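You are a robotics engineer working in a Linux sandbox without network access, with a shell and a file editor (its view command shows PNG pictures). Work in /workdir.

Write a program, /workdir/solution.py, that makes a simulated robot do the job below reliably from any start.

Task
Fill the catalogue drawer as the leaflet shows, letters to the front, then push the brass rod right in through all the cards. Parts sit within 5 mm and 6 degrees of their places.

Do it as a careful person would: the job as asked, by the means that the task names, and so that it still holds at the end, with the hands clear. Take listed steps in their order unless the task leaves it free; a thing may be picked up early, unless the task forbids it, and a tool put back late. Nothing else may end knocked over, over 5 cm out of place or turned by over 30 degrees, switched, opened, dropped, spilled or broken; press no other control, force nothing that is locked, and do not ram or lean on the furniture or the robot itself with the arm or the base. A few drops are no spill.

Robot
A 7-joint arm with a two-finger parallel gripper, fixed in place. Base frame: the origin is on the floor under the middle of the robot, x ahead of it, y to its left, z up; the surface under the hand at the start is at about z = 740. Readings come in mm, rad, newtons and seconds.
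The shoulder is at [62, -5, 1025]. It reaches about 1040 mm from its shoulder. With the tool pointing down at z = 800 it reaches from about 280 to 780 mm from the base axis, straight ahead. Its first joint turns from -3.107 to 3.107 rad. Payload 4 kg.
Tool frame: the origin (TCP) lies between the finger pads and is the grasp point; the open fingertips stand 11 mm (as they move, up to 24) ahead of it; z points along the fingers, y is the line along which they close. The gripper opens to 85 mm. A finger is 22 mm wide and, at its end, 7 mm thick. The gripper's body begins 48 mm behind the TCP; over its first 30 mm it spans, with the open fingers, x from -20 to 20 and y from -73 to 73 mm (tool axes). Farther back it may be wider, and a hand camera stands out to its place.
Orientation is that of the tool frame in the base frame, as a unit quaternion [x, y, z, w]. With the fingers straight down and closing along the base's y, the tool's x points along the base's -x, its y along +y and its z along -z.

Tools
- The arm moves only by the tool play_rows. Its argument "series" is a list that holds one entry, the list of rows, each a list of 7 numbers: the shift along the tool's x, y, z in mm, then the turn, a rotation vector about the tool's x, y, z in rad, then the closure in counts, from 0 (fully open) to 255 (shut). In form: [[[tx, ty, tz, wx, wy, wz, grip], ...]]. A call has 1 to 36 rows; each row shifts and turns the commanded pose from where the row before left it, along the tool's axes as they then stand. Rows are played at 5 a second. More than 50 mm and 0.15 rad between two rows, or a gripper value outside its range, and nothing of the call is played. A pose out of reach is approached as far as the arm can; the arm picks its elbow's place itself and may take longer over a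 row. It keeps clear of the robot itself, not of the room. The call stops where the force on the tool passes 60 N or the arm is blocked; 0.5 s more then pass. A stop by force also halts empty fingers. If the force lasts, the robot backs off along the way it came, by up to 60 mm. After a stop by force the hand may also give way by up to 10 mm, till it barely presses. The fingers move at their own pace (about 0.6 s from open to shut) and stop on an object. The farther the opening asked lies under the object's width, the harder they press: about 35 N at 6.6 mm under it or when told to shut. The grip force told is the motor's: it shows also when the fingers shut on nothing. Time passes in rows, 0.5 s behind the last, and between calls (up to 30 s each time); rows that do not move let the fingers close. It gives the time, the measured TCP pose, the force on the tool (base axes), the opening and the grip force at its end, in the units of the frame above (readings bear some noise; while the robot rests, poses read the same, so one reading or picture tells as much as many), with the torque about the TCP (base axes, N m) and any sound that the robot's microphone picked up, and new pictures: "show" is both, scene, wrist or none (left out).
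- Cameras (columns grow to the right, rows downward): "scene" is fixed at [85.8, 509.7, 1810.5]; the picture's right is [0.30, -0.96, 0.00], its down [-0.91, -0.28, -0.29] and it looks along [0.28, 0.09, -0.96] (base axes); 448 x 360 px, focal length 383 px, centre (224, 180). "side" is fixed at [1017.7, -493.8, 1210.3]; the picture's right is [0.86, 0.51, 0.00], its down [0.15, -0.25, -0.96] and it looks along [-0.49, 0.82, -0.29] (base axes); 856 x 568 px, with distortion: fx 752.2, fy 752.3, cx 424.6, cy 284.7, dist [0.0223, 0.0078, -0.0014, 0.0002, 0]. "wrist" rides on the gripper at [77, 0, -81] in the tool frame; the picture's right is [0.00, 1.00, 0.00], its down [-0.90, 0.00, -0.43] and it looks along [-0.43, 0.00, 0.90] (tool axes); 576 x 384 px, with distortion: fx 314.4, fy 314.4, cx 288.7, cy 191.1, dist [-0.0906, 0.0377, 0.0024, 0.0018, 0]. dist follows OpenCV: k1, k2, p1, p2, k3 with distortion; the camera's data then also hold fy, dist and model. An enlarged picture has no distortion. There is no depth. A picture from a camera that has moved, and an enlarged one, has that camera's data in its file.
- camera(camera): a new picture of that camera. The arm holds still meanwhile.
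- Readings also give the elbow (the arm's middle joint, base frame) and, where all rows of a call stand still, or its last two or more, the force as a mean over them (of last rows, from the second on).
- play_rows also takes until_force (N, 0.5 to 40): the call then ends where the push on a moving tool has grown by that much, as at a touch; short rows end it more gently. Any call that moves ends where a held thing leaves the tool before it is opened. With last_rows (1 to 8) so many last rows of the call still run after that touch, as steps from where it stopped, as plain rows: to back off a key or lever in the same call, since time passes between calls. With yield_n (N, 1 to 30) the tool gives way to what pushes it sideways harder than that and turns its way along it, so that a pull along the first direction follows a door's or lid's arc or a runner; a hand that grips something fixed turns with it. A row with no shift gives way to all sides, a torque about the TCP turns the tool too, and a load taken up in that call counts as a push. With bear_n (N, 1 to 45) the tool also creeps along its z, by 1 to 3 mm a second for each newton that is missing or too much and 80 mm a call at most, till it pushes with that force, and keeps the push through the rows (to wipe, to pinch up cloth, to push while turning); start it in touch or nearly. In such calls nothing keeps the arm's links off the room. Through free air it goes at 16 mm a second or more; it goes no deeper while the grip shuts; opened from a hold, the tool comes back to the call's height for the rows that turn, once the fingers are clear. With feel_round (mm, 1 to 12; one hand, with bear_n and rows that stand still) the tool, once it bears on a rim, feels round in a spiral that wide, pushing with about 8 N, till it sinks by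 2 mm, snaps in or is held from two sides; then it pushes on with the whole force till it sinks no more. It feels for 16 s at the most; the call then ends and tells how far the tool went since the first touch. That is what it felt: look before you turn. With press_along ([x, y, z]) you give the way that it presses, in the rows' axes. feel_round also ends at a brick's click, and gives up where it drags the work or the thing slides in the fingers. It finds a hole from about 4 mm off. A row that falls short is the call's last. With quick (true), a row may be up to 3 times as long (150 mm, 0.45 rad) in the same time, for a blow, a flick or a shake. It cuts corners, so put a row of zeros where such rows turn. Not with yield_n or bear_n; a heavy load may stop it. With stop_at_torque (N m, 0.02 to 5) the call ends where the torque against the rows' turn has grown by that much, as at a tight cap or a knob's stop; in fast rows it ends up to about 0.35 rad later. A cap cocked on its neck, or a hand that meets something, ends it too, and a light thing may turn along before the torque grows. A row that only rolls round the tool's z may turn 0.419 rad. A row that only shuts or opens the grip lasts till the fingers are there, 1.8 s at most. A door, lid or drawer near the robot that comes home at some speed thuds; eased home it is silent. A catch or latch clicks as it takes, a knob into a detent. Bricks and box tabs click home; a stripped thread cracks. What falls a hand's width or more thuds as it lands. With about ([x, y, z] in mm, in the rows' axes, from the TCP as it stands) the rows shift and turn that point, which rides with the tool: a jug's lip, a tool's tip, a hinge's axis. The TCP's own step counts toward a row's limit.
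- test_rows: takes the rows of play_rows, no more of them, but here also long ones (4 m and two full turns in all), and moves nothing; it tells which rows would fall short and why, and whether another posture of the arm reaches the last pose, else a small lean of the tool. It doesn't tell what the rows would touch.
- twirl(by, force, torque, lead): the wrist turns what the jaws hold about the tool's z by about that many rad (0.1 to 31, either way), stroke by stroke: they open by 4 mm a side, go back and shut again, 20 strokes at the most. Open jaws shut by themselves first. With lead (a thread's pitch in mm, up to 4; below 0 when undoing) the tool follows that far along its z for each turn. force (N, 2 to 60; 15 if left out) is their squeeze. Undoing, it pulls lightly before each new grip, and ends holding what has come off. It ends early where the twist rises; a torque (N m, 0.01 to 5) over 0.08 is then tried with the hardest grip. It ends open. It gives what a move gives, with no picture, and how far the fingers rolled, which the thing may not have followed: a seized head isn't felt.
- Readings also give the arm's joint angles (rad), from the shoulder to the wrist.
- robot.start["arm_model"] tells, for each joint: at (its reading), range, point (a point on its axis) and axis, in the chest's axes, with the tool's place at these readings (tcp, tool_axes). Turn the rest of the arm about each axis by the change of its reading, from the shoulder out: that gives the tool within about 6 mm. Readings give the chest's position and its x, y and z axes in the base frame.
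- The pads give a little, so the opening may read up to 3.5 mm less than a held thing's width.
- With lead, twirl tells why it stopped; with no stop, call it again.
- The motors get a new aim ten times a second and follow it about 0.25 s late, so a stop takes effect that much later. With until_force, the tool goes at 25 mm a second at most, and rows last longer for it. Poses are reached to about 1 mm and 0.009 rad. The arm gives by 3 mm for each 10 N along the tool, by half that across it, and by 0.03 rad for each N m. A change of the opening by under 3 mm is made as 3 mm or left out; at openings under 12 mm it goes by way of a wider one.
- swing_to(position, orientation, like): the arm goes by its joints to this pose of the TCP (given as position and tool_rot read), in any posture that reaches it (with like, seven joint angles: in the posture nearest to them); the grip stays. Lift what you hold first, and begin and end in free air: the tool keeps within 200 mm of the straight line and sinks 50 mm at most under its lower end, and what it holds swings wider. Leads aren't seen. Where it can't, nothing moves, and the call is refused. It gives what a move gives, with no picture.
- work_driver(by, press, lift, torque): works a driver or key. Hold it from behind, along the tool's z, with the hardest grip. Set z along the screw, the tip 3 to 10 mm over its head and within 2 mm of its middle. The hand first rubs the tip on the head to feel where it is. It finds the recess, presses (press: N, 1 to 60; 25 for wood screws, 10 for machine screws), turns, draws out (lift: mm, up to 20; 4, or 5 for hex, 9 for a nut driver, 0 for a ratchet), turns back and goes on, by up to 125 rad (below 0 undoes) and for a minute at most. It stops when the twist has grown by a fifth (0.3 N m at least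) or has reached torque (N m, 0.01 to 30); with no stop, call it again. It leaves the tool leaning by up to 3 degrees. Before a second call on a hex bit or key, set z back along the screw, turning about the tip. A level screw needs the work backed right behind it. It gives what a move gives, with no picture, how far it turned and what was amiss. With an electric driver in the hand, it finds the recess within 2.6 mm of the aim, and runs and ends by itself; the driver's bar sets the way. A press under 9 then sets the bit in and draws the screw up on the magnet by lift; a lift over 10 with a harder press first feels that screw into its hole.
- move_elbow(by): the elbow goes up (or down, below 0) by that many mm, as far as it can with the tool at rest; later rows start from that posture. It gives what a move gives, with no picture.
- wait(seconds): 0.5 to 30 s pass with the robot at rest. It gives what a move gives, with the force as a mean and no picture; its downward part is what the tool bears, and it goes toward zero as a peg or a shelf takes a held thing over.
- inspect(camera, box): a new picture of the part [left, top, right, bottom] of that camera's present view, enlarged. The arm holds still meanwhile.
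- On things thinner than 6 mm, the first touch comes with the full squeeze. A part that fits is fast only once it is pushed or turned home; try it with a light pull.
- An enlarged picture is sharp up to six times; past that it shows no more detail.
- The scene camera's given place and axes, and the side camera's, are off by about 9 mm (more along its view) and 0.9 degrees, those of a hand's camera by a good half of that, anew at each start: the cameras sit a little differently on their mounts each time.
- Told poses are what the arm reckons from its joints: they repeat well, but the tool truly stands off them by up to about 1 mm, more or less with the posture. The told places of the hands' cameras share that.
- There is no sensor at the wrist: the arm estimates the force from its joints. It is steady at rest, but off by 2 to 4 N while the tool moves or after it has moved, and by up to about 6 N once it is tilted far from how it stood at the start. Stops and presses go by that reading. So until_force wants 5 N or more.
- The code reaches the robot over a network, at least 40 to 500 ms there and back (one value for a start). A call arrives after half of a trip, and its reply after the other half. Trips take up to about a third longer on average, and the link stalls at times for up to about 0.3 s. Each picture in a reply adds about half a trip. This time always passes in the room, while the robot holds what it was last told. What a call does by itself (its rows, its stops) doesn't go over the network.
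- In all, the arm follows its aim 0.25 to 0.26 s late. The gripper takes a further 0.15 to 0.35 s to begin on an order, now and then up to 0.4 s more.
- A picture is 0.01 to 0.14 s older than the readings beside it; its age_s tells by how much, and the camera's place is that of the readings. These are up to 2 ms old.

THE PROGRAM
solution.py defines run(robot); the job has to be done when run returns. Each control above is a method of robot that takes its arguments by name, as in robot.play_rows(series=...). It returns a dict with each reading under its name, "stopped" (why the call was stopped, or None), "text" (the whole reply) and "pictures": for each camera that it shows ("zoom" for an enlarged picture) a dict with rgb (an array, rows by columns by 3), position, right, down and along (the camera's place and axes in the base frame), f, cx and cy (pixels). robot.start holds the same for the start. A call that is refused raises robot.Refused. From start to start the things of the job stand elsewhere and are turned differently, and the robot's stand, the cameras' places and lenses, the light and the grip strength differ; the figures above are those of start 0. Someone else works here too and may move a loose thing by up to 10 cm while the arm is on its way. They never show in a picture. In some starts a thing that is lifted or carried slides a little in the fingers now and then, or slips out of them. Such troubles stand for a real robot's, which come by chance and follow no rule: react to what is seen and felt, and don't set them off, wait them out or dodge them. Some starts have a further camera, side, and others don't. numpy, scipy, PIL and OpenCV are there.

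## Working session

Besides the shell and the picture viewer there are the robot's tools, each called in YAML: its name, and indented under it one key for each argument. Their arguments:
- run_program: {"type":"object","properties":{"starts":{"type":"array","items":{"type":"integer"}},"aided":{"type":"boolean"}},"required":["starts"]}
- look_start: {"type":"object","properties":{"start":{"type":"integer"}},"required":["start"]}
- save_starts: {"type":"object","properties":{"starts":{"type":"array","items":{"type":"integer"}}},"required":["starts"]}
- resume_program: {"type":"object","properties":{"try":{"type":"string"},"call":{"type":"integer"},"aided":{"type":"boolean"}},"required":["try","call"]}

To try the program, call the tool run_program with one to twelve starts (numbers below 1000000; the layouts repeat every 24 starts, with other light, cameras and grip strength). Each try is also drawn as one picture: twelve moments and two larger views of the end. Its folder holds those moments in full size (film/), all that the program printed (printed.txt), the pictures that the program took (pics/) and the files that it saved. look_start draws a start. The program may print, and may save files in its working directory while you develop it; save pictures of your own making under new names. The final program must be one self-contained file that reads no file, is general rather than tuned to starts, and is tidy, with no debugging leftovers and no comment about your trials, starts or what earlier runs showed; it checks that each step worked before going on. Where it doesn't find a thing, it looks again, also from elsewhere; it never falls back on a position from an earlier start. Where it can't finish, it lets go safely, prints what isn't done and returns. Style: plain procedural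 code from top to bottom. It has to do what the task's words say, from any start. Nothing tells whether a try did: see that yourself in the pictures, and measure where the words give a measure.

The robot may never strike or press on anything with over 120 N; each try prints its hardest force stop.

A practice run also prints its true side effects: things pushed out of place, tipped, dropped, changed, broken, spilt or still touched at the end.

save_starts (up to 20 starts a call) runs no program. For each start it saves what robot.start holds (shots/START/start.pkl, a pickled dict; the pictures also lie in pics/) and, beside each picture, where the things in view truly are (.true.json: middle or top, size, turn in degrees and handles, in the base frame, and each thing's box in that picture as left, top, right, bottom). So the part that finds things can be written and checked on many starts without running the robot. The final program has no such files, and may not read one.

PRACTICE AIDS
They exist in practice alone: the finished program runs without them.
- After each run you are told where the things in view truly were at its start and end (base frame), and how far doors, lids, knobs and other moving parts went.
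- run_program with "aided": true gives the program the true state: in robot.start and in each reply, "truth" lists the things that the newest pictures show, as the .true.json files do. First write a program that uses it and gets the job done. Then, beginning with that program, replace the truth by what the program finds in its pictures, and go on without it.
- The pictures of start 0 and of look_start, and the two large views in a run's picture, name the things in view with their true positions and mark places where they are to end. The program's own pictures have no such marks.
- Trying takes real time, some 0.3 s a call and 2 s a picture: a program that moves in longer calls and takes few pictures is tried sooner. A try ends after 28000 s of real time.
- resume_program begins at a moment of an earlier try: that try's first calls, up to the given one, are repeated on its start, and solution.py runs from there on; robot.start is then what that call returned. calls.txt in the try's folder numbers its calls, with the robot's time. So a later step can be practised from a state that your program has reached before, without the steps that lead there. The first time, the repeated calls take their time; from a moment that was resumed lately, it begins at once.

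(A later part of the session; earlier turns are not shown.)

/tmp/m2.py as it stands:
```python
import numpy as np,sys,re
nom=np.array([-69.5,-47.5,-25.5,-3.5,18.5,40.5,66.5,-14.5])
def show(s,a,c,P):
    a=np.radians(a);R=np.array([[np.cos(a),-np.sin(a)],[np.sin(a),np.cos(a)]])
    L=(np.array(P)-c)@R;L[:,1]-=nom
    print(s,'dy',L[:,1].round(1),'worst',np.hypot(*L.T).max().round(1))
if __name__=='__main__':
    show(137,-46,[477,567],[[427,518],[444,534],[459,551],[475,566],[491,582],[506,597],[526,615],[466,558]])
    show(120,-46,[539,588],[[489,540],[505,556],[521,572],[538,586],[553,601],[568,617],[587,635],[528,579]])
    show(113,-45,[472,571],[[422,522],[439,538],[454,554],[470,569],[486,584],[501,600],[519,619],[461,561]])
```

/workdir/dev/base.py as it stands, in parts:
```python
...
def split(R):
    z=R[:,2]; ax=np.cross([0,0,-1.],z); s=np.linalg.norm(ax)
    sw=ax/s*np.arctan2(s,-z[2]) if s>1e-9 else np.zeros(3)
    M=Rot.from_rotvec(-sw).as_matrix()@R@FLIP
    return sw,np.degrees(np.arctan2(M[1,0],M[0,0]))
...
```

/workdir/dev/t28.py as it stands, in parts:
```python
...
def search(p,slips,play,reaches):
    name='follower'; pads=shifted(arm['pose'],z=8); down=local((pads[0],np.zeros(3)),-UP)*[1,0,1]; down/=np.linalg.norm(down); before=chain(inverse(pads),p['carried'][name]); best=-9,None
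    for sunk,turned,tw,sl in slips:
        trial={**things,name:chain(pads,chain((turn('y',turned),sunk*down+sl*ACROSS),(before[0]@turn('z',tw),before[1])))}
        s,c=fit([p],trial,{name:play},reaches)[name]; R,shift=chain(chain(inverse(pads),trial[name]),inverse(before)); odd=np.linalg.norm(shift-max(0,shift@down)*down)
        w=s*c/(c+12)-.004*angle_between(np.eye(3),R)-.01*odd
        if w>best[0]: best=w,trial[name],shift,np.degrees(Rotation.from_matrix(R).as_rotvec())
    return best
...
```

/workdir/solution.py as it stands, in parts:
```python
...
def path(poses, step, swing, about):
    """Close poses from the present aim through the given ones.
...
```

```bash
cd /workdir && cmp solution.py final_v3.py && echo same; cat > /tmp/m3.py <<'E'
import sys; sys.path.insert(0,'/tmp')
from m2 import show
D={142:(-53,[345,493],[[289,451],[306,465],[324,478],[342,491],[360,504],[377,517],[399,532],[334,483]]),
143:(-39,[334,576],[[290,522],[304,540],[318,558],[332,575],[346,592],[359,609],[375,630],[324,566]]),
144:(-80,[415,493],[[346,482],[368,486],[392,489],[413,493],[435,497],[457,500],[482,505],[401,491]]),
145:(-60,[520,441],[[460,407],[479,418],[498,429],[517,440],[536,451],[555,462],[578,475],[507,435]]),
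146:(-40,[355,592],[[310,538],[324,555],[339,573],[353,590],[368,606],[381,624],[398,643],[346,580]]),
147:(-45,[433,597],[[383,548],[399,564],[415,579],[431,595],[446,610],[462,626],[481,644],[422,587]]),
148:(-56,[460,451],[[402,412],[420,425],[439,438],[457,450],[476,462],[495,473],[516,489],[448,443]]),
149:(-61,[482,459],[[421,424],[440,436],[460,447],[479,458],[499,468],[518,479],[542,491],[470,451]]),
150:(-61,[322,434],[[261,401],[280,411],[301,422],[320,433],[340,442],[358,454],[381,467],[310,426]]),
151:(-29,[505,497],[[470,437],[481,456],[493,477],[504,496],[514,515],[524,535],[537,557],[498,485]]),
152:(-67,[489,383],[[424,357],[444,366],[465,375],[485,383],[506,391],[526,400],[551,410],[475,378]]),
153:(-50,[424,498],[[370,454],[388,468],[405,483],[421,498],[439,511],[456,525],[476,542],[412,489]])}
for s,v in D.items(): show(s,*v)
E
python /tmp/m3.py; for d in runs/042_*; do echo $d inspects $(grep -c inspect $d/calls.txt) zooms $(ls $d/pics/*_zoom.png | wc -l) calls $(wc -l < $d/calls.txt) left $(grep -c -i 'left the tool' $d/calls.txt) printed "$(cat $d/printed.txt)"; done; head -12 runs/042_start153/calls.txt | cut -c1-250; cat dev/mont.py
```

```text
same
142 dy [-0.5 -0.5 -0.3 -0.1  0.1 -0.5  0.1 -0.3] worst 1.4
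143 dy [-0.2  0.6  1.4  1.5  1.5  0.9  1.3  0.4] worst 2.5
144 dy [-0.4 -0.   2.2  1.5  1.9  2.1  1.6  0.4] worst 2.2
145 dy [0.5 0.5 0.4 0.4 0.4 0.3 0.7 0.2] worst 1.3
146 dy [-0.8 -0.8  0.7  0.7  0.6  0.7  0.2 -0.5] worst 1.1
147 dy [-0.5  0.1  0.   0.7 -0.1  0.5  0.7 -0.3] worst 1.0
148 dy [-0.4 -0.2  0.8  0.5  0.9  0.8  1.2  0.1] worst 1.6
149 dy [-0.8 -0.4  0.4  0.4  0.7  0.7  1.5  0.1] worst 1.9
150 dy [ 0.1 -0.4  1.3  1.3  1.1  0.7  1.1  0.1] worst 2.1
151 dy [0.1 0.  2.2 2.1 1.6 1.9 1.5 0.6] worst 2.7
152 dy [-0.5 -0.6  0.3 -0.2  0.3  0.2  1.1 -0.3] worst 2.0
153 dy [-0.1  0.6  1.3  1.2  1.3  1.4  1.6 -0.5] worst 2.3
runs/042_start142 inspects 69 zooms 69 calls 335 left 0 printed The drawer is filled and the rod is home.
runs/042_start143 inspects 70 zooms 70 calls 349 left 0 printed The drawer is filled and the rod is home.
runs/042_start144 inspects 75 zooms 75 calls 364 left 0 printed The drawer is filled and the rod is home.
runs/042_start145 inspects 69 zooms 69 calls 333 left 0 printed The drawer is filled and the rod is home.
runs/042_start146 inspects 72 zooms 72 calls 353 left 0 printed The drawer is filled and the rod is home.
runs/042_start147 inspects 69 zooms 69 calls 333 left 0 printed The drawer is filled and the rod is home.
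runs/042_start148 inspects 69 zooms 69 calls 339 left 0 printed The drawer is filled and the rod is home.
runs/042_start149 inspects 74 zooms 74 calls 358 left 0 printed The drawer is filled and the rod is home.
runs/042_start150 inspects 69 zooms 69 calls 335 left 0 printed The drawer is filled and the rod is home.
runs/042_start151 inspects 69 zooms 69 calls 333 left 0 printed The drawer is filled and the rod is home.
runs/042_start152 inspects 75 zooms 75 calls 364 left 0 printed The drawer is filled and the rod is home.
runs/042_start153 inspects 83 zooms 83 calls 402 left 0 printed The drawer is filled and the rod is home.
1 2.4 s play_rows
2 2.5 s inspect
3 5.3 s play_rows
4 5.5 s inspect
5 7.1 s play_rows
6 15.9 s swing_to
7 16.8 s play_rows
8 16.9 s inspect
9 19.1 s play_rows
10 19.2 s inspect
11 21.3 s play_rows
12 21.5 s inspect
import sys,cv2,numpy as np
out=sys.argv[1]; cols=int(sys.argv[2]); sc=float(sys.argv[3]); fs=sys.argv[4:]
ims=[cv2.imread(f) for f in fs]
ims=[cv2.resize(i,None,fx=sc,fy=sc,interpolation=cv2.INTER_CUBIC if sc>1 else cv2.INTER_AREA) for i in ims]
H=max(i.shape[0] for i in ims);W=max(i.shape[1] for i in ims)
rows=-(-len(ims)//cols)
M=np.zeros((rows*H,cols*W,3),np.uint8)
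for k,i in enumerate(ims):
    M[k//cols*H:k//cols*H+i.shape[0],k%cols*W:k%cols*W+i.shape[1]]=i
    cv2.putText(M,fs[k].split('/')[-1][:-4],(k%cols*W+3,k//cols*H+14),0,0.5,(0,255,255),1)
cv2.imwrite(out,M)
```

```bash
cd /workdir && for s in 153 144 152 149 146; do python dev/mont.py pics/m$s.png 10 0.28 runs/042_start$s/pics/*_zoom.png; done; python -c "
import cv2
print(cv2.imread('pics/m153.png').shape)"
```

```text
(972, 1610, 3)
```

View /workdir/pics/m153.png

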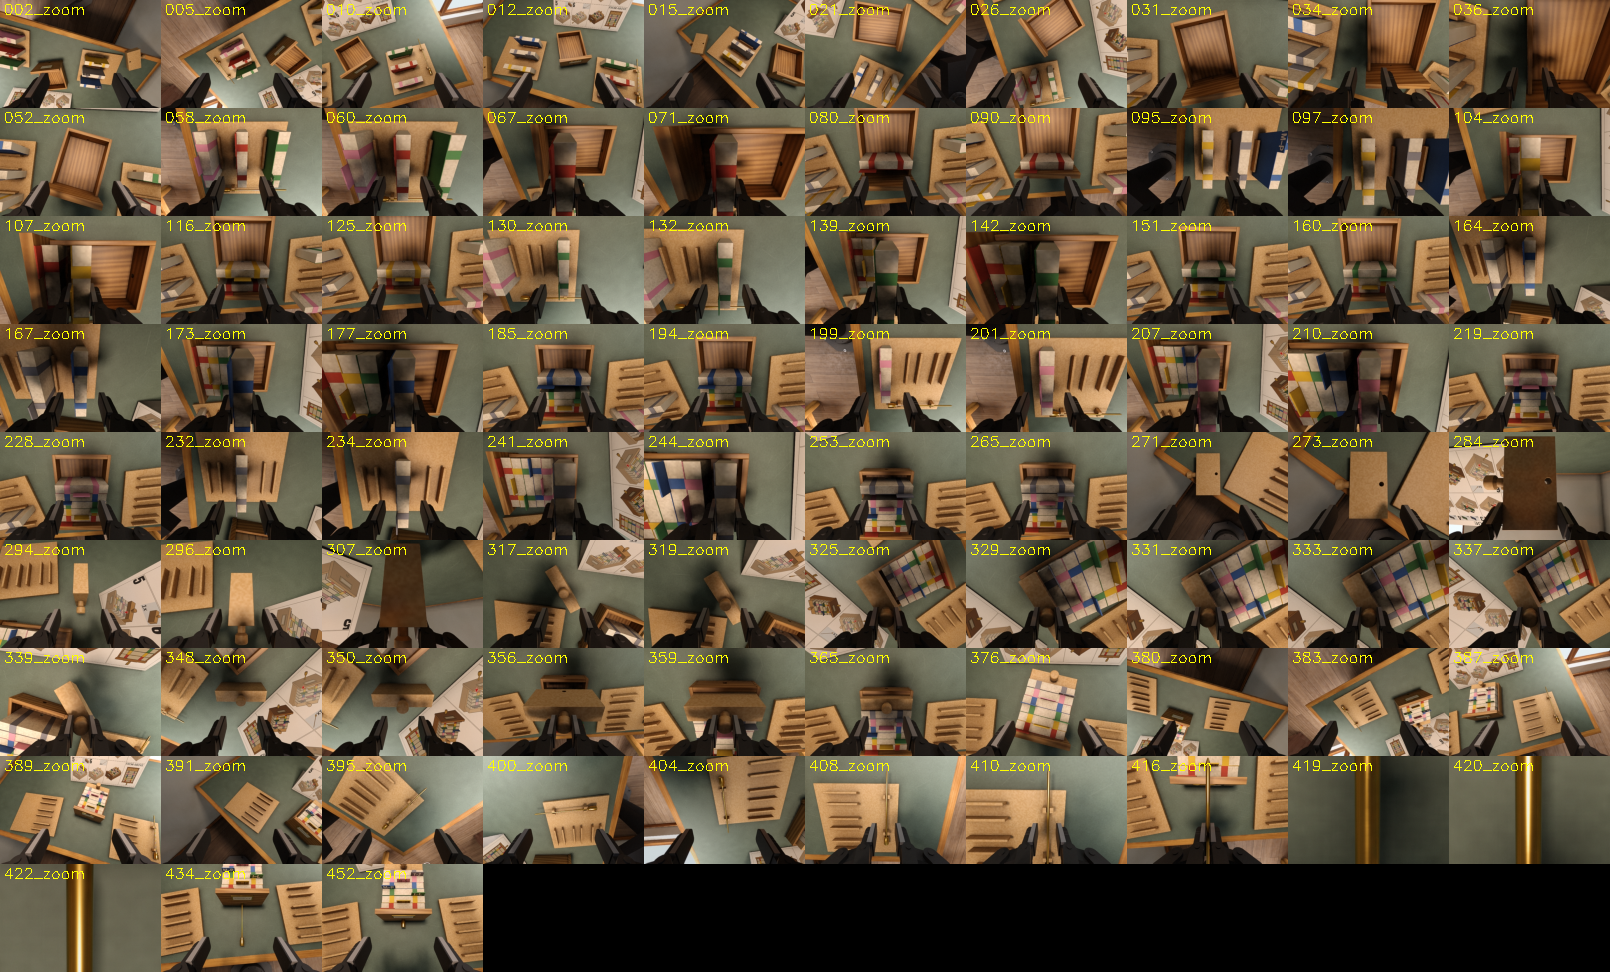

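```bash
cd /workdir && P=runs/042_start153/pics; python dev/mont.py pics/a.png 3 0.8 $P/319_zoom.png $P/325_zoom.png $P/329_zoom.png $P/331_zoom.png $P/333_zoom.png $P/337_zoom.png $P/339_zoom.png $P/348_zoom.png $P/359_zoom.png
```

```text
(no output)
```

View /workdir/pics/a.png

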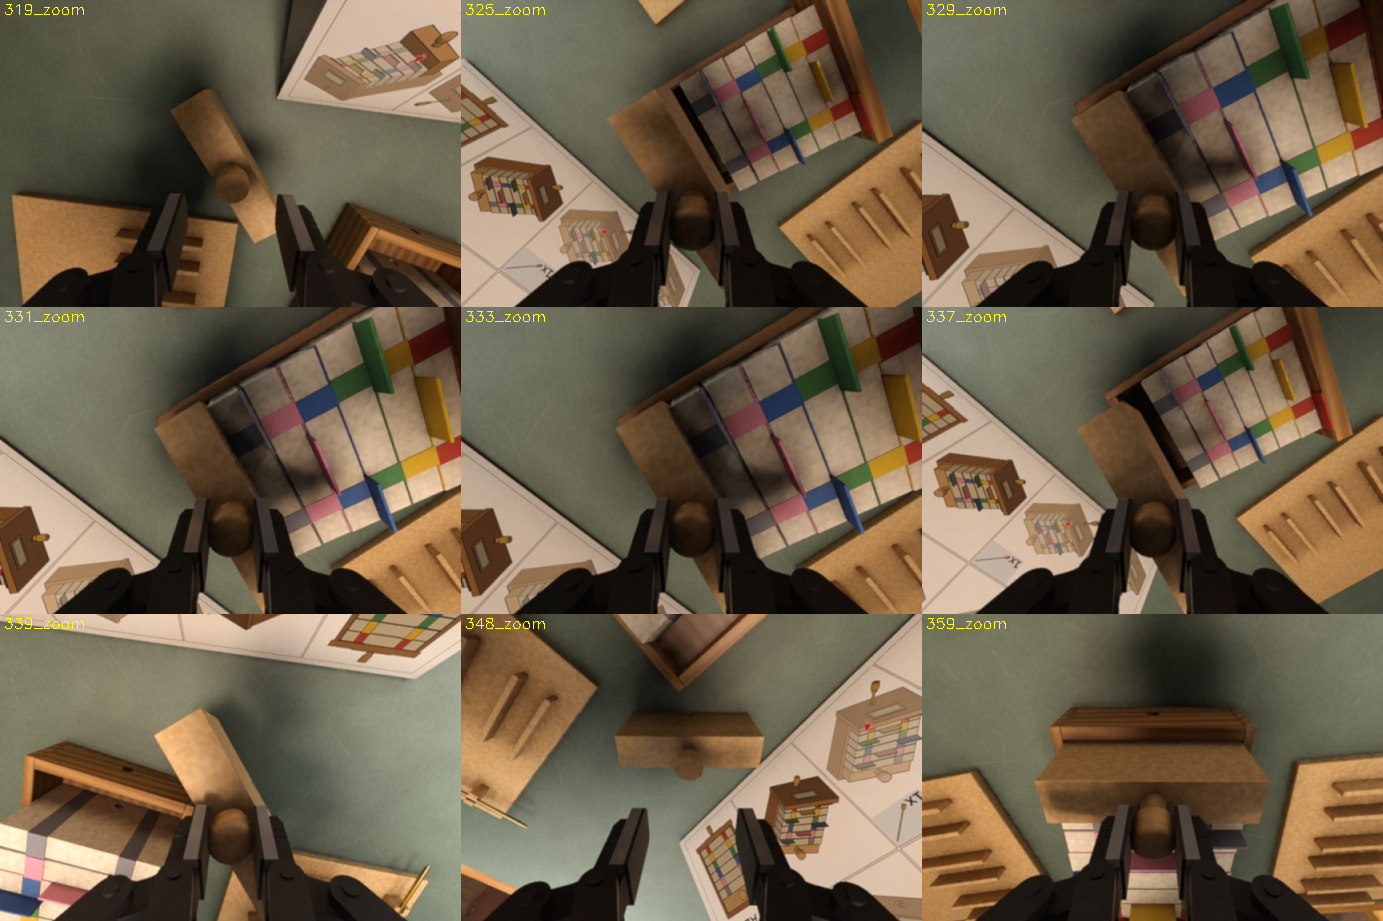

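View /workdir/pics/m144.png

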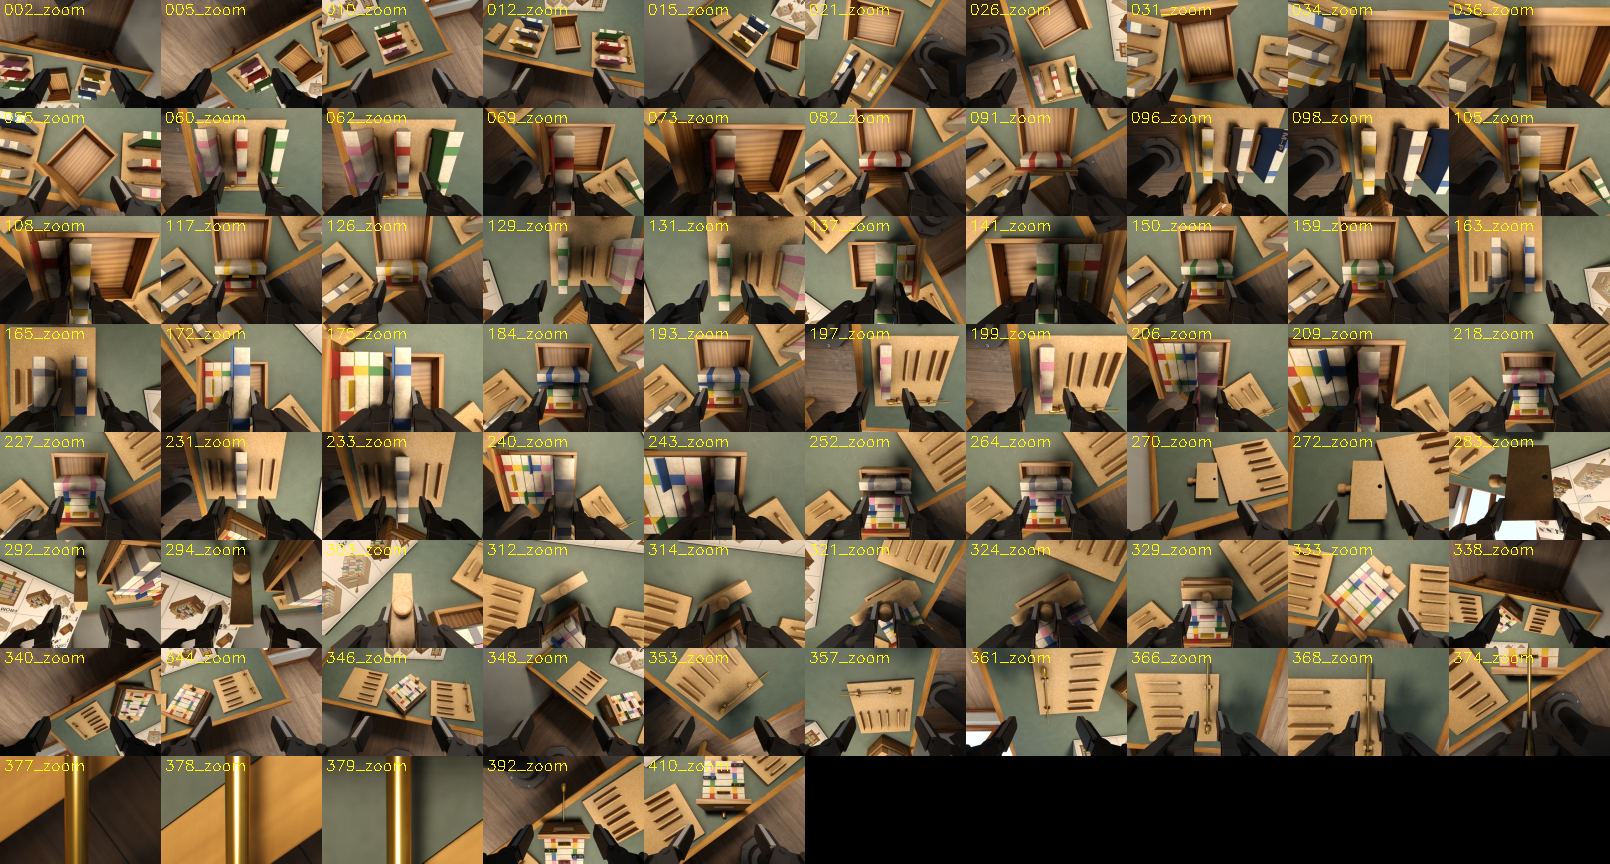

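View /workdir/pics/m152.png

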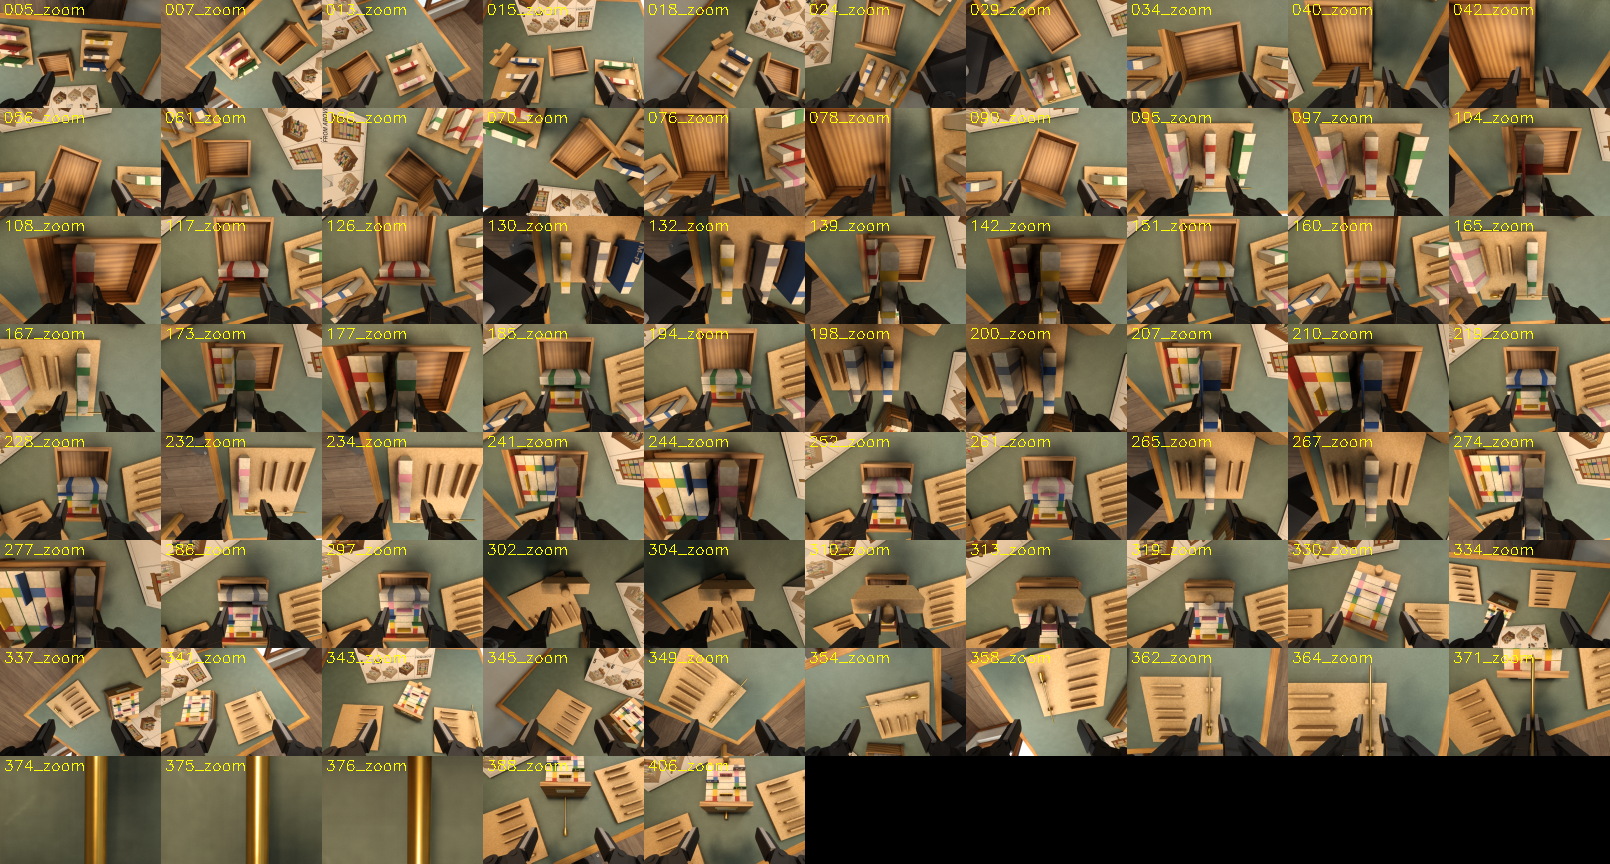

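View /workdir/pics/m149.png

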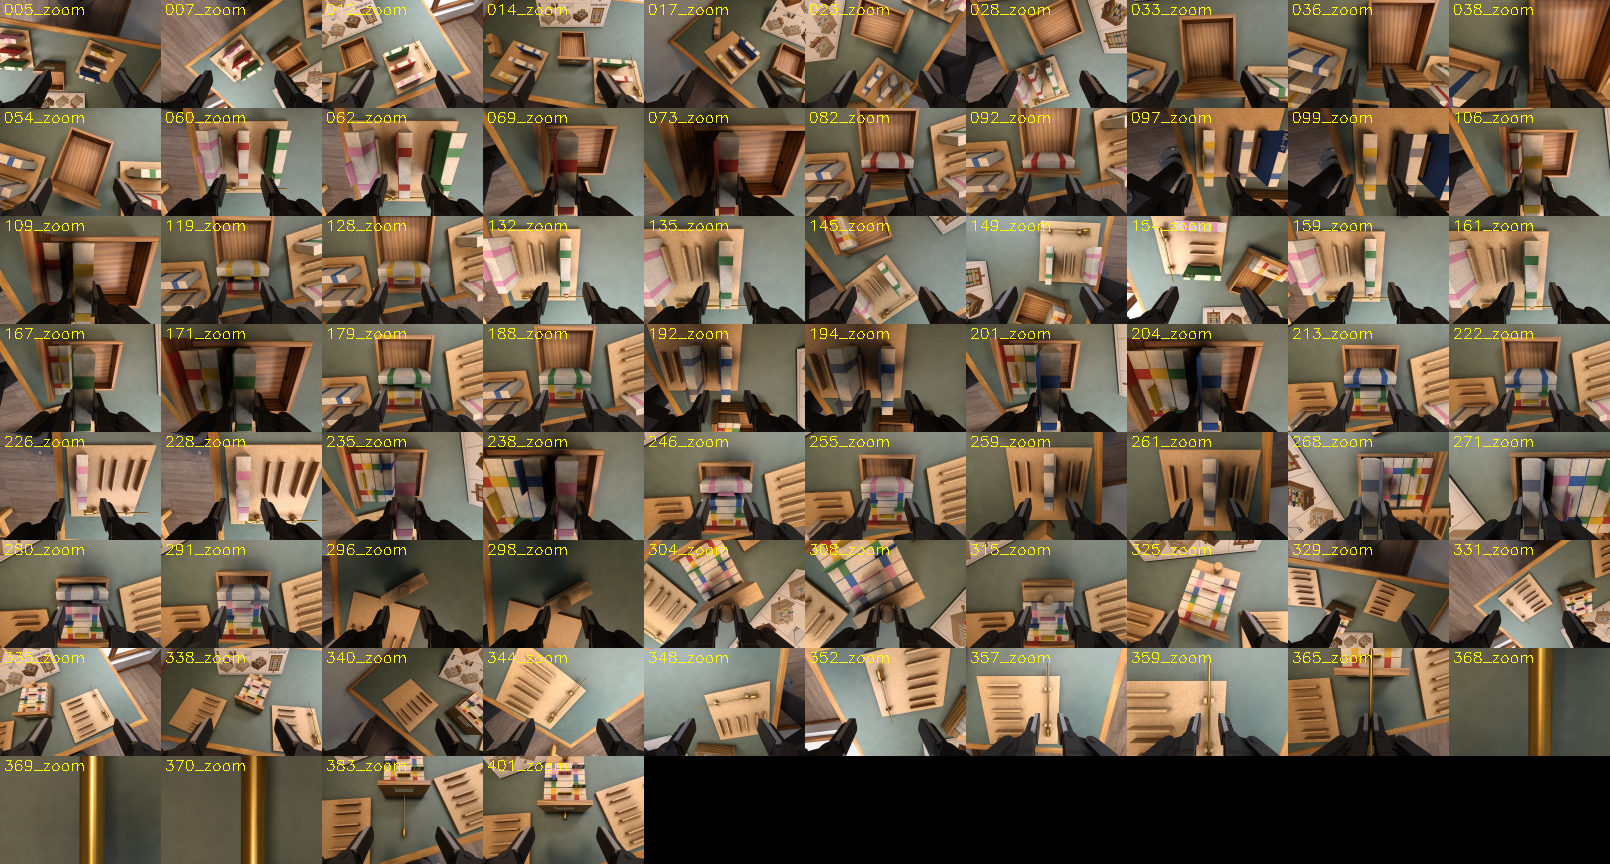

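View /workdir/pics/m146.png

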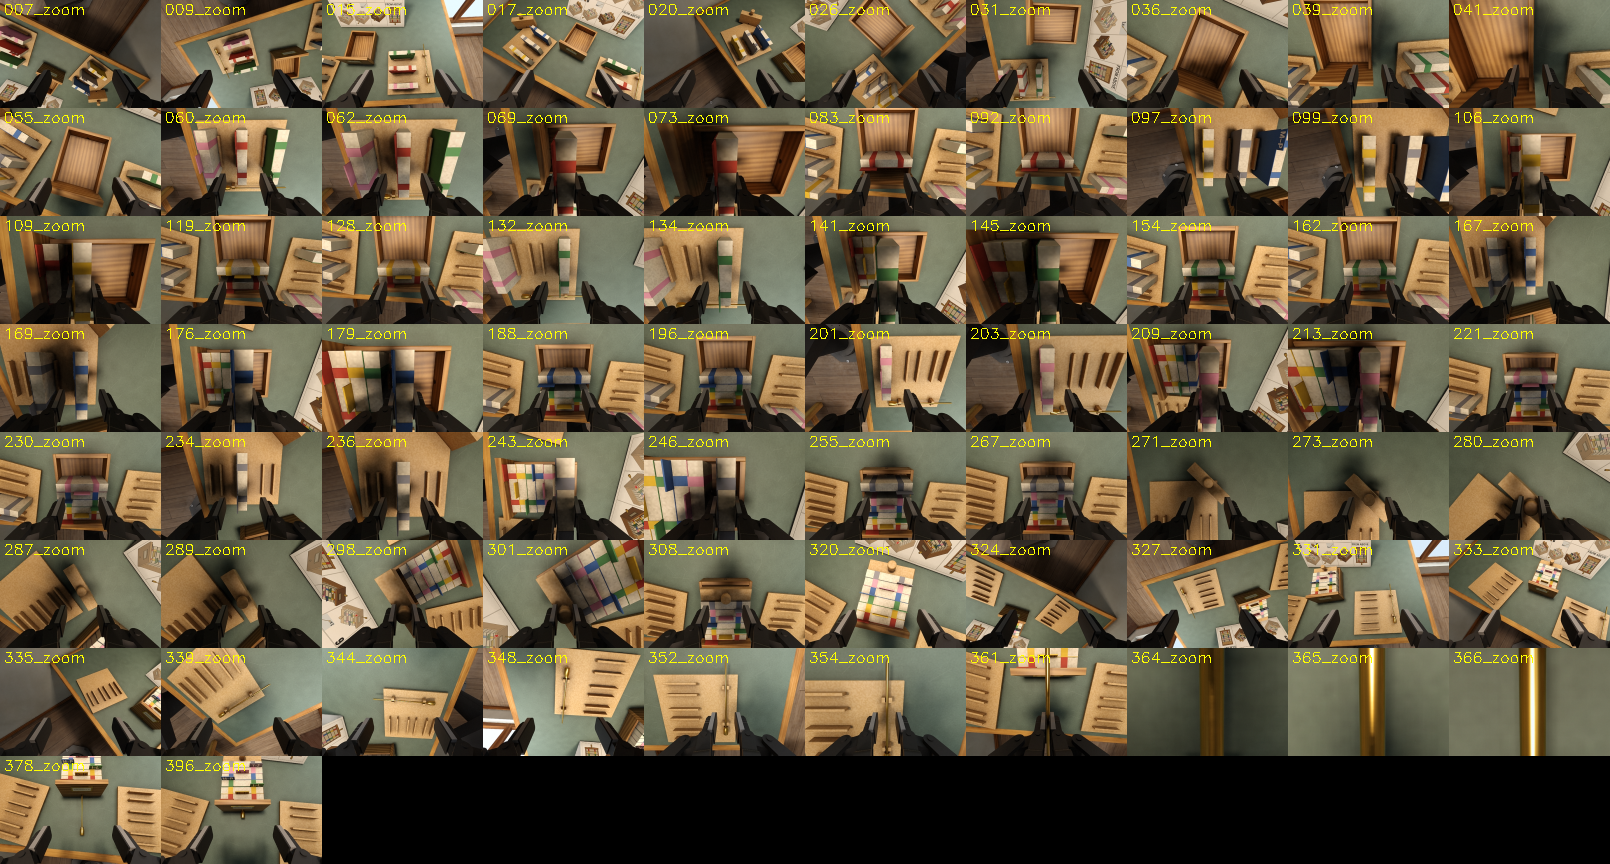

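```bash
cd /workdir && echo 149; awk '$1>=118 && $1<=150' runs/042_start149/calls.txt | cut -c1-200 | paste -sd'|' ; echo 152; awk '$1>=28 && $1<=82' runs/042_start152/calls.txt | cut -c1-200 | paste -sd'|'; ls runs/042_start149 runs/042_start149/film; ls runs/042_start149/pics | sed -n 1,12p; cat runs/042_start149/pics/145_zoom.json | head -c 900; P=runs/042_start149/pics; Q=runs/042_start152/pics; python dev/mont.py pics/a.png 4 0.7 $P/132_zoom.png $P/135_zoom.png $P/145_zoom.png $P/161_zoom.png $Q/042_zoom.png $Q/056_zoom.png $Q/070_zoom.png $Q/090_zoom.png
```

```text
149
118 251.8 s play_rows|119 253.9 s play_rows|120 254.0 s inspect|121 255.0 s play_rows|122 264.0 s swing_to|123 264.9 s play_rows|124 265.0 s inspect|125 266.0 s play_rows|126 270.4 s swing_to|127 271.3 s play_rows|128 271.4 s inspect|129 275.1 s play_rows|130 289.1 s swing_to|131 290.1 s play_rows|132 290.3 s inspect|133 291.3 s play_rows|134 291.4 s inspect|135 292.4 s play_rows|136 294.8 s play_rows|137 296.5 s play_rows|138 297.7 s play_rows|139 300.4 s play_rows|140 300.6 s inspect|141 302.3 s play_rows|142 306.9 s play_rows|143 307.1 s inspect|144 309.5 s play_rows|145 311.0 s play_rows|146 312.2 s play_rows|147 313.3 s play_rows|148 314.6 s play_rows|149 320.1 s swing_to|150 321.0 s play_rows
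152
28 103.0 s swing_to|29 103.8 s play_rows|30 104.0 s inspect|31 105.2 s play_rows|32 105.3 s inspect|33 106.3 s play_rows|34 108.7 s play_rows|35 110.4 s play_rows|36 118.2 s play_rows|37 119.1 s play_rows|38 120.1 s play_rows|39 121.6 s play_rows|40 123.0 s play_rows|41 124.0 s play_rows|42 126.0 s play_rows|43 126.2 s inspect|44 127.2 s play_rows|45 133.3 s swing_to|46 134.1 s play_rows|47 134.2 s inspect|48 135.2 s play_rows|49 144.2 s swing_to|50 145.0 s play_rows|51 145.2 s inspect|52 146.1 s play_rows|53 150.6 s swing_to|54 151.4 s play_rows|55 151.5 s inspect|56 156.6 s play_rows|57 164.3 s swing_to|58 165.1 s play_rows|59 165.3 s inspect|60 166.5 s play_rows|61 166.6 s inspect|62 167.6 s play_rows|63 170.1 s play_rows|64 171.7 s play_rows|65 173.9 s play_rows|66 174.7 s play_rows|67 175.8 s play_rows|68 177.2 s play_rows|69 178.6 s play_rows|70 179.6 s play_rows|71 182.7 s play_rows|72 182.8 s inspect|73 185.1 s play_rows|74 191.9 s swing_to|75 192.7 s play_rows|76 192.8 s inspect|77 193.8 s play_rows|78 194.0 s inspect|79 194.9 s play_rows|80 197.4 s play_rows|81 199.0 s play_rows|82 200.2 s play_rows
runs/042_start149:
calls.txt
film
film.png
pics
printed.txt
solution.py

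runs/042_start149/film:
00_0s.png
01_41s.png
02_97s.png
03_125s.png
04_157s.png
05_195s.png
06_241s.png
07_307s.png
08_385s.png
09_481s.png
10_596s.png
11_711s.png
000_scene.json
000_scene.png
000_side.json
000_side.png
000_wrist.json
000_wrist.png
005_zoom.json
005_zoom.png
007_zoom.json
007_zoom.png
012_zoom.json
012_zoom.png
{"position": [528.7, 340.4, 1095.8], "right": [0.9819, 0.1898, -0.0019], "down": [0.1873, -0.9667, 0.1746], "along": [0.0313, -0.1718, -0.9847], "f": 296.6, "cx": 290.4, "cy": 192.6, "age_s": 0.036}
```

View /workdir/pics/a.png

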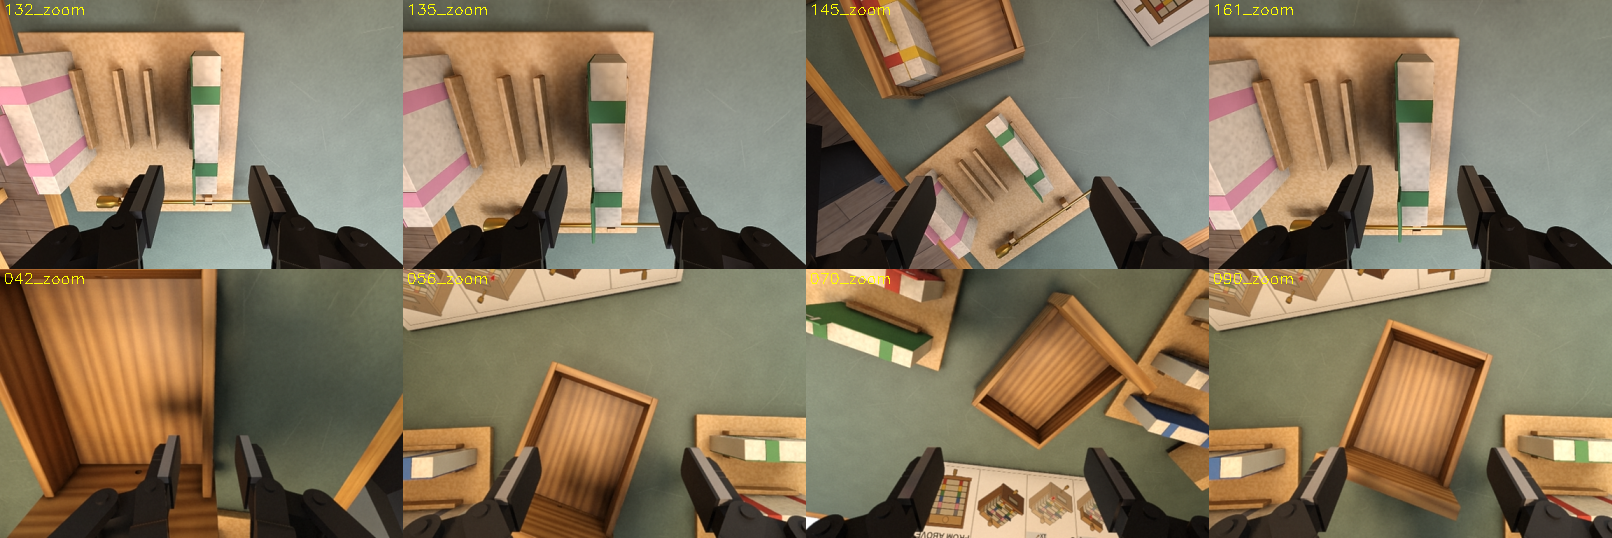

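```bash
cd /workdir && python - <<'E'
import glob,re
for s,lo,hi in ((149,128,171),(152,40,95)):
    d=f'runs/042_start{s}'
    zs=sorted(int(re.search(r'(\d+)_zoom',f).group(1)) for f in glob.glob(d+'/pics/*_zoom.png'))
    L=[l.split() for l in open(d+'/calls.txt')]
    k=0;out=[];prev=0;cur=0
    for l in L:
        t=float(l[1]);tag=''
        if l[3]=='inspect': cur=zs[k];k+=1;tag=f'<{cur}>'
        if lo<=cur<hi: out.append(f'{l[0]}:{l[3][:4]}{t-prev:.1f}{tag}'+('\n' if False else ''))
        prev=t
    print(s,' '.join(out))
E
sed -n '/^def move/,/^def /p' solution.py; sed -n '/^def holding/,/^def /p' solution.py
```

```text
149 105:insp0.2<128> 106:play1.2 107:swin7.5 108:play0.9 109:insp0.1<132> 110:play1.0 111:insp0.2<135> 112:play0.9 113:play2.5 114:play2.0 115:play1.2 116:play1.3 117:play1.6 118:play1.3 119:play2.1 120:insp0.1<145> 121:play1.0 122:swin9.0 123:play0.9 124:insp0.1<149> 125:play1.0 126:swin4.4 127:play0.9 128:insp0.1<154> 129:play3.7 130:swin14.0 131:play1.0 132:insp0.2<159> 133:play1.0 134:insp0.1<161> 135:play1.0 136:play2.4 137:play1.7 138:play1.2 139:play2.7 140:insp0.2<167> 141:play1.7 142:play4.6
152 30:insp0.2<40> 31:play1.2 32:insp0.1<42> 33:play1.0 34:play2.4 35:play1.7 36:play7.8 37:play0.9 38:play1.0 39:play1.5 40:play1.4 41:play1.0 42:play2.0 43:insp0.2<56> 44:play1.0 45:swin6.1 46:play0.8 47:insp0.1<61> 48:play1.0 49:swin9.0 50:play0.8 51:insp0.2<66> 52:play0.9 53:swin4.5 54:play0.8 55:insp0.1<70> 56:play5.1 57:swin7.7 58:play0.8 59:insp0.2<76> 60:play1.2 61:insp0.1<78> 62:play1.0 63:play2.5 64:play1.6 65:play2.2 66:play0.8 67:play1.1 68:play1.4 69:play1.4 70:play1.0 71:play3.1 72:insp0.1<90> 73:play2.3 74:swin6.8 75:play0.8
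def move(robot, *poses, width=None, step=40.0, swing=8.0, touch=None, about=(0, 0, 0)):
    """Move through the poses, at most step mm and swing degrees a row. True if it got there."""
    if width is not None:
        arm["grip"] = float(np.clip(255 * (1 - width / 85.3), 0, 255))
    points = path(poses, step, swing, about) or [arm["aim"]]
    extra = {"until_force": touch} if touch else {}
    for first in range(0, len(points), 36):
        rows, last = [], arm["aim"]
        for point in points[first:first + 36]:
            R, shift = chain(inverse(last), point)
            rows.append([float(v) for v in (*shift, *Rotation.from_matrix(R).as_rotvec(), arm["grip"])])
            last = point
        reply = robot.play_rows(series=[rows], **extra)
        arm["aim"] = last
        note(reply)
        if arm["stopped"] or np.linalg.norm(arm["pose"][1] - last[1]) > 6:
            return False
    return True


def jaws(robot, width):
def holding():
    return bool(held) and arm["width"] > 1.2


def dropped():
```

```bash
cd /workdir && cmp solution.py final_v3.py && cat > solution.py <<'E'
def run(robot):
    print(robot.start["stopped"], robot.start["width"], robot.start["position"])
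E
```

```text
(no output)
```

resume_program:
  try: "runs/042_start149"
  call: 116

```text
start 149: the program ran to its end; ended at 249 s after 0 calls; force stops 0; side effects: none; picture: runs/043_start149/film.png
truly, at the start (base frame, mm): catalogue drawer middle [461.0, 462.0, 789.0], turned -38.0 degrees; red card pack middle [507.0, 208.0, 797.0], turned -42.0 degrees; yellow card pack middle [132.0, 485.0, 797.0], turned -57.0 degrees; green card pack middle [557.0, 264.0, 797.0], turned -42.0 degrees; blue card pack middle [258.0, 566.0, 797.0], turned -57.0 degrees; pink card pack middle [457.0, 151.0, 797.0], turned -42.0 degrees; grey card pack middle [195.0, 526.0, 797.0], turned -57.0 degrees; follower block middle [110.0, 728.0, 790.0], turned 79.0 degrees; brass rod middle [628.0, 154.0, 768.0], turned -42.0 degrees; card and rod board middle [537.0, 181.0, 756.0], turned -42.0 degrees
truly, at the end (base frame, mm): catalogue drawer middle [416.0, 424.0, 789.0], turned -60.0 degrees; red card pack middle [356.0, 388.0, 793.0], turned -60.0 degrees; yellow card pack middle [375.0, 400.0, 793.0], turned -60.0 degrees; green card pack middle [554.0, 267.0, 798.0], turned -42.0 degrees; blue card pack middle [258.0, 566.0, 797.0], turned -57.0 degrees; pink card pack middle [457.0, 151.0, 797.0], turned -42.0 degrees; grey card pack middle [195.0, 526.0, 797.0], turned -57.0 degrees; follower block middle [110.0, 728.0, 790.0], turned 79.0 degrees; brass rod middle [628.0, 154.0, 768.0], turned -42.0 degrees; card and rod board middle [537.0, 181.0, 756.0], turned -42.0 degrees; catalogue leaflet middle [618.0, 667.0, 873.0], turned -37.0 degrees
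stopped in row 4: the held thing left the tool; the commanded pose is now the measured one 0.0 [538.8, 284.3, 950.7]
```

resume_program:
  try: "runs/042_start152"
  call: 36

```text
start 152: the program ran to its end; ended at 118 s after 0 calls; force stops 0; side effects: cat drawer is still touched; picture: runs/044_start152/film.png
truly, at the start (base frame, mm): catalogue drawer middle [428.0, 372.0, 789.0], turned -124.0 degrees; red card pack middle [519.0, 142.0, 797.0], turned -49.0 degrees; yellow card pack middle [152.0, 404.0, 797.0], turned -45.0 degrees; green card pack middle [576.0, 192.0, 797.0], turned -49.0 degrees; blue card pack middle [258.0, 510.0, 797.0], turned -45.0 degrees; pink card pack middle [462.0, 93.0, 797.0], turned -49.0 degrees; grey card pack middle [205.0, 457.0, 797.0], turned -45.0 degrees; follower block middle [192.0, 622.0, 802.0], turned 21.0 degrees; brass rod middle [632.0, 74.0, 768.0], turned -49.0 degrees; card and rod board middle [545.0, 112.0, 756.0], turned -49.0 degrees
truly, at the end (base frame, mm): catalogue drawer middle [475.0, 377.0, 797.0], turned -68.0 degrees; red card pack middle [519.0, 142.0, 797.0], turned -49.0 degrees; yellow card pack middle [152.0, 404.0, 797.0], turned -45.0 degrees; green card pack middle [576.0, 192.0, 797.0], turned -49.0 degrees; blue card pack middle [258.0, 510.0, 797.0], turned -45.0 degrees; pink card pack middle [462.0, 93.0, 797.0], turned -49.0 degrees; grey card pack middle [205.0, 457.0, 797.0], turned -45.0 degrees; follower block middle [192.0, 622.0, 802.0], turned 21.0 degrees; brass rod middle [632.0, 74.0, 768.0], turned -49.0 degrees; card and rod board middle [545.0, 112.0, 756.0], turned -49.0 degrees; catalogue leaflet middle [584.0, 630.0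, 873.0], turned -36.0 degrees; card board middle [177.0, 485.0, 755.0], turned -45.0 degrees
None 8.0 [487.9, 307.9, 793.8]
```

resume_program:
  try: "runs/042_start152"
  call: 40

```text
start 152: the program ran to its end; ended at 123 s after 0 calls; force stops 0; side effects: none; picture: runs/045_start152/film.png
truly, at the start (base frame, mm): catalogue drawer middle [428.0, 372.0, 789.0], turned -124.0 degrees; red card pack middle [519.0, 142.0, 797.0], turned -49.0 degrees; yellow card pack middle [152.0, 404.0, 797.0], turned -45.0 degrees; green card pack middle [576.0, 192.0, 797.0], turned -49.0 degrees; blue card pack middle [258.0, 510.0, 797.0], turned -45.0 degrees; pink card pack middle [462.0, 93.0, 797.0], turned -49.0 degrees; grey card pack middle [205.0, 457.0, 797.0], turned -45.0 degrees; follower block middle [192.0, 622.0, 802.0], turned 21.0 degrees; brass rod middle [632.0, 74.0, 768.0], turned -49.0 degrees; card and rod board middle [545.0, 112.0, 756.0], turned -49.0 degrees
truly, at the end (base frame, mm): catalogue drawer middle [476.0, 377.0, 789.0], turned -68.0 degrees; red card pack middle [519.0, 142.0, 797.0], turned -49.0 degrees; yellow card pack middle [152.0, 404.0, 797.0], turned -45.0 degrees; green card pack middle [576.0, 192.0, 797.0], turned -49.0 degrees; blue card pack middle [258.0, 510.0, 797.0], turned -45.0 degrees; pink card pack middle [462.0, 93.0, 797.0], turned -49.0 degrees; grey card pack middle [205.0, 457.0, 797.0], turned -45.0 degrees; follower block middle [192.0, 622.0, 802.0], turned 21.0 degrees; brass rod middle [632.0, 74.0, 768.0], turned -49.0 degrees; card and rod board middle [545.0, 112.0, 756.0], turned -49.0 degrees; catalogue leaflet middle [584.0, 630.0, 873.0], turned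 -36.0 degrees; card board middle [177.0, 485.0, 755.0], turned -45.0 degrees
None 34.5 [487.2, 308.2, 830.0]
```

resume_program:
  try: "runs/042_start152"
  call: 43

```text
start 152: the program ran to its end; ended at 126 s after 0 calls; force stops 0; side effects: none; picture: runs/046_start152/film.png
truly, at the start (base frame, mm): catalogue drawer middle [428.0, 372.0, 789.0], turned -124.0 degrees; red card pack middle [519.0, 142.0, 797.0], turned -49.0 degrees; yellow card pack middle [152.0, 404.0, 797.0], turned -45.0 degrees; green card pack middle [576.0, 192.0, 797.0], turned -49.0 degrees; blue card pack middle [258.0, 510.0, 797.0], turned -45.0 degrees; pink card pack middle [462.0, 93.0, 797.0], turned -49.0 degrees; grey card pack middle [205.0, 457.0, 797.0], turned -45.0 degrees; follower block middle [192.0, 622.0, 802.0], turned 21.0 degrees; brass rod middle [632.0, 74.0, 768.0], turned -49.0 degrees; card and rod board middle [545.0, 112.0, 756.0], turned -49.0 degrees
truly, at the end (base frame, mm): catalogue drawer middle [409.0, 366.0, 789.0], turned -68.0 degrees; red card pack middle [519.0, 142.0, 797.0], turned -49.0 degrees; yellow card pack middle [152.0, 404.0, 797.0], turned -45.0 degrees; green card pack middle [576.0, 192.0, 797.0], turned -49.0 degrees; blue card pack middle [258.0, 510.0, 797.0], turned -45.0 degrees; pink card pack middle [462.0, 93.0, 797.0], turned -49.0 degrees; grey card pack middle [205.0, 457.0, 797.0], turned -45.0 degrees; follower block middle [192.0, 622.0, 802.0], turned 21.0 degrees; brass rod middle [632.0, 74.0, 768.0], turned -49.0 degrees; card and rod board middle [545.0, 112.0, 756.0], turned -49.0 degrees; catalogue leaflet middle [584.0, 630.0, 873.0], turned -36.0 degrees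; card board middle [177.0, 485.0, 755.0], turned -45.0 degrees
None 84.8 [440.0, 344.5, 930.2]
```

```bash
cd /workdir && cp final_v3.py solution.py && python -m py_compile solution.py && for d in runs/042_*; do cmp solution.py $d/solution.py || echo DIFF $d; done; wc -l solution.py; grep -c '^def run' solution.py; python dev/mont.py pics/m143.png 10 0.28 runs/042_start143/pics/*_zoom.png
```

```text
1972 solution.py
1
```

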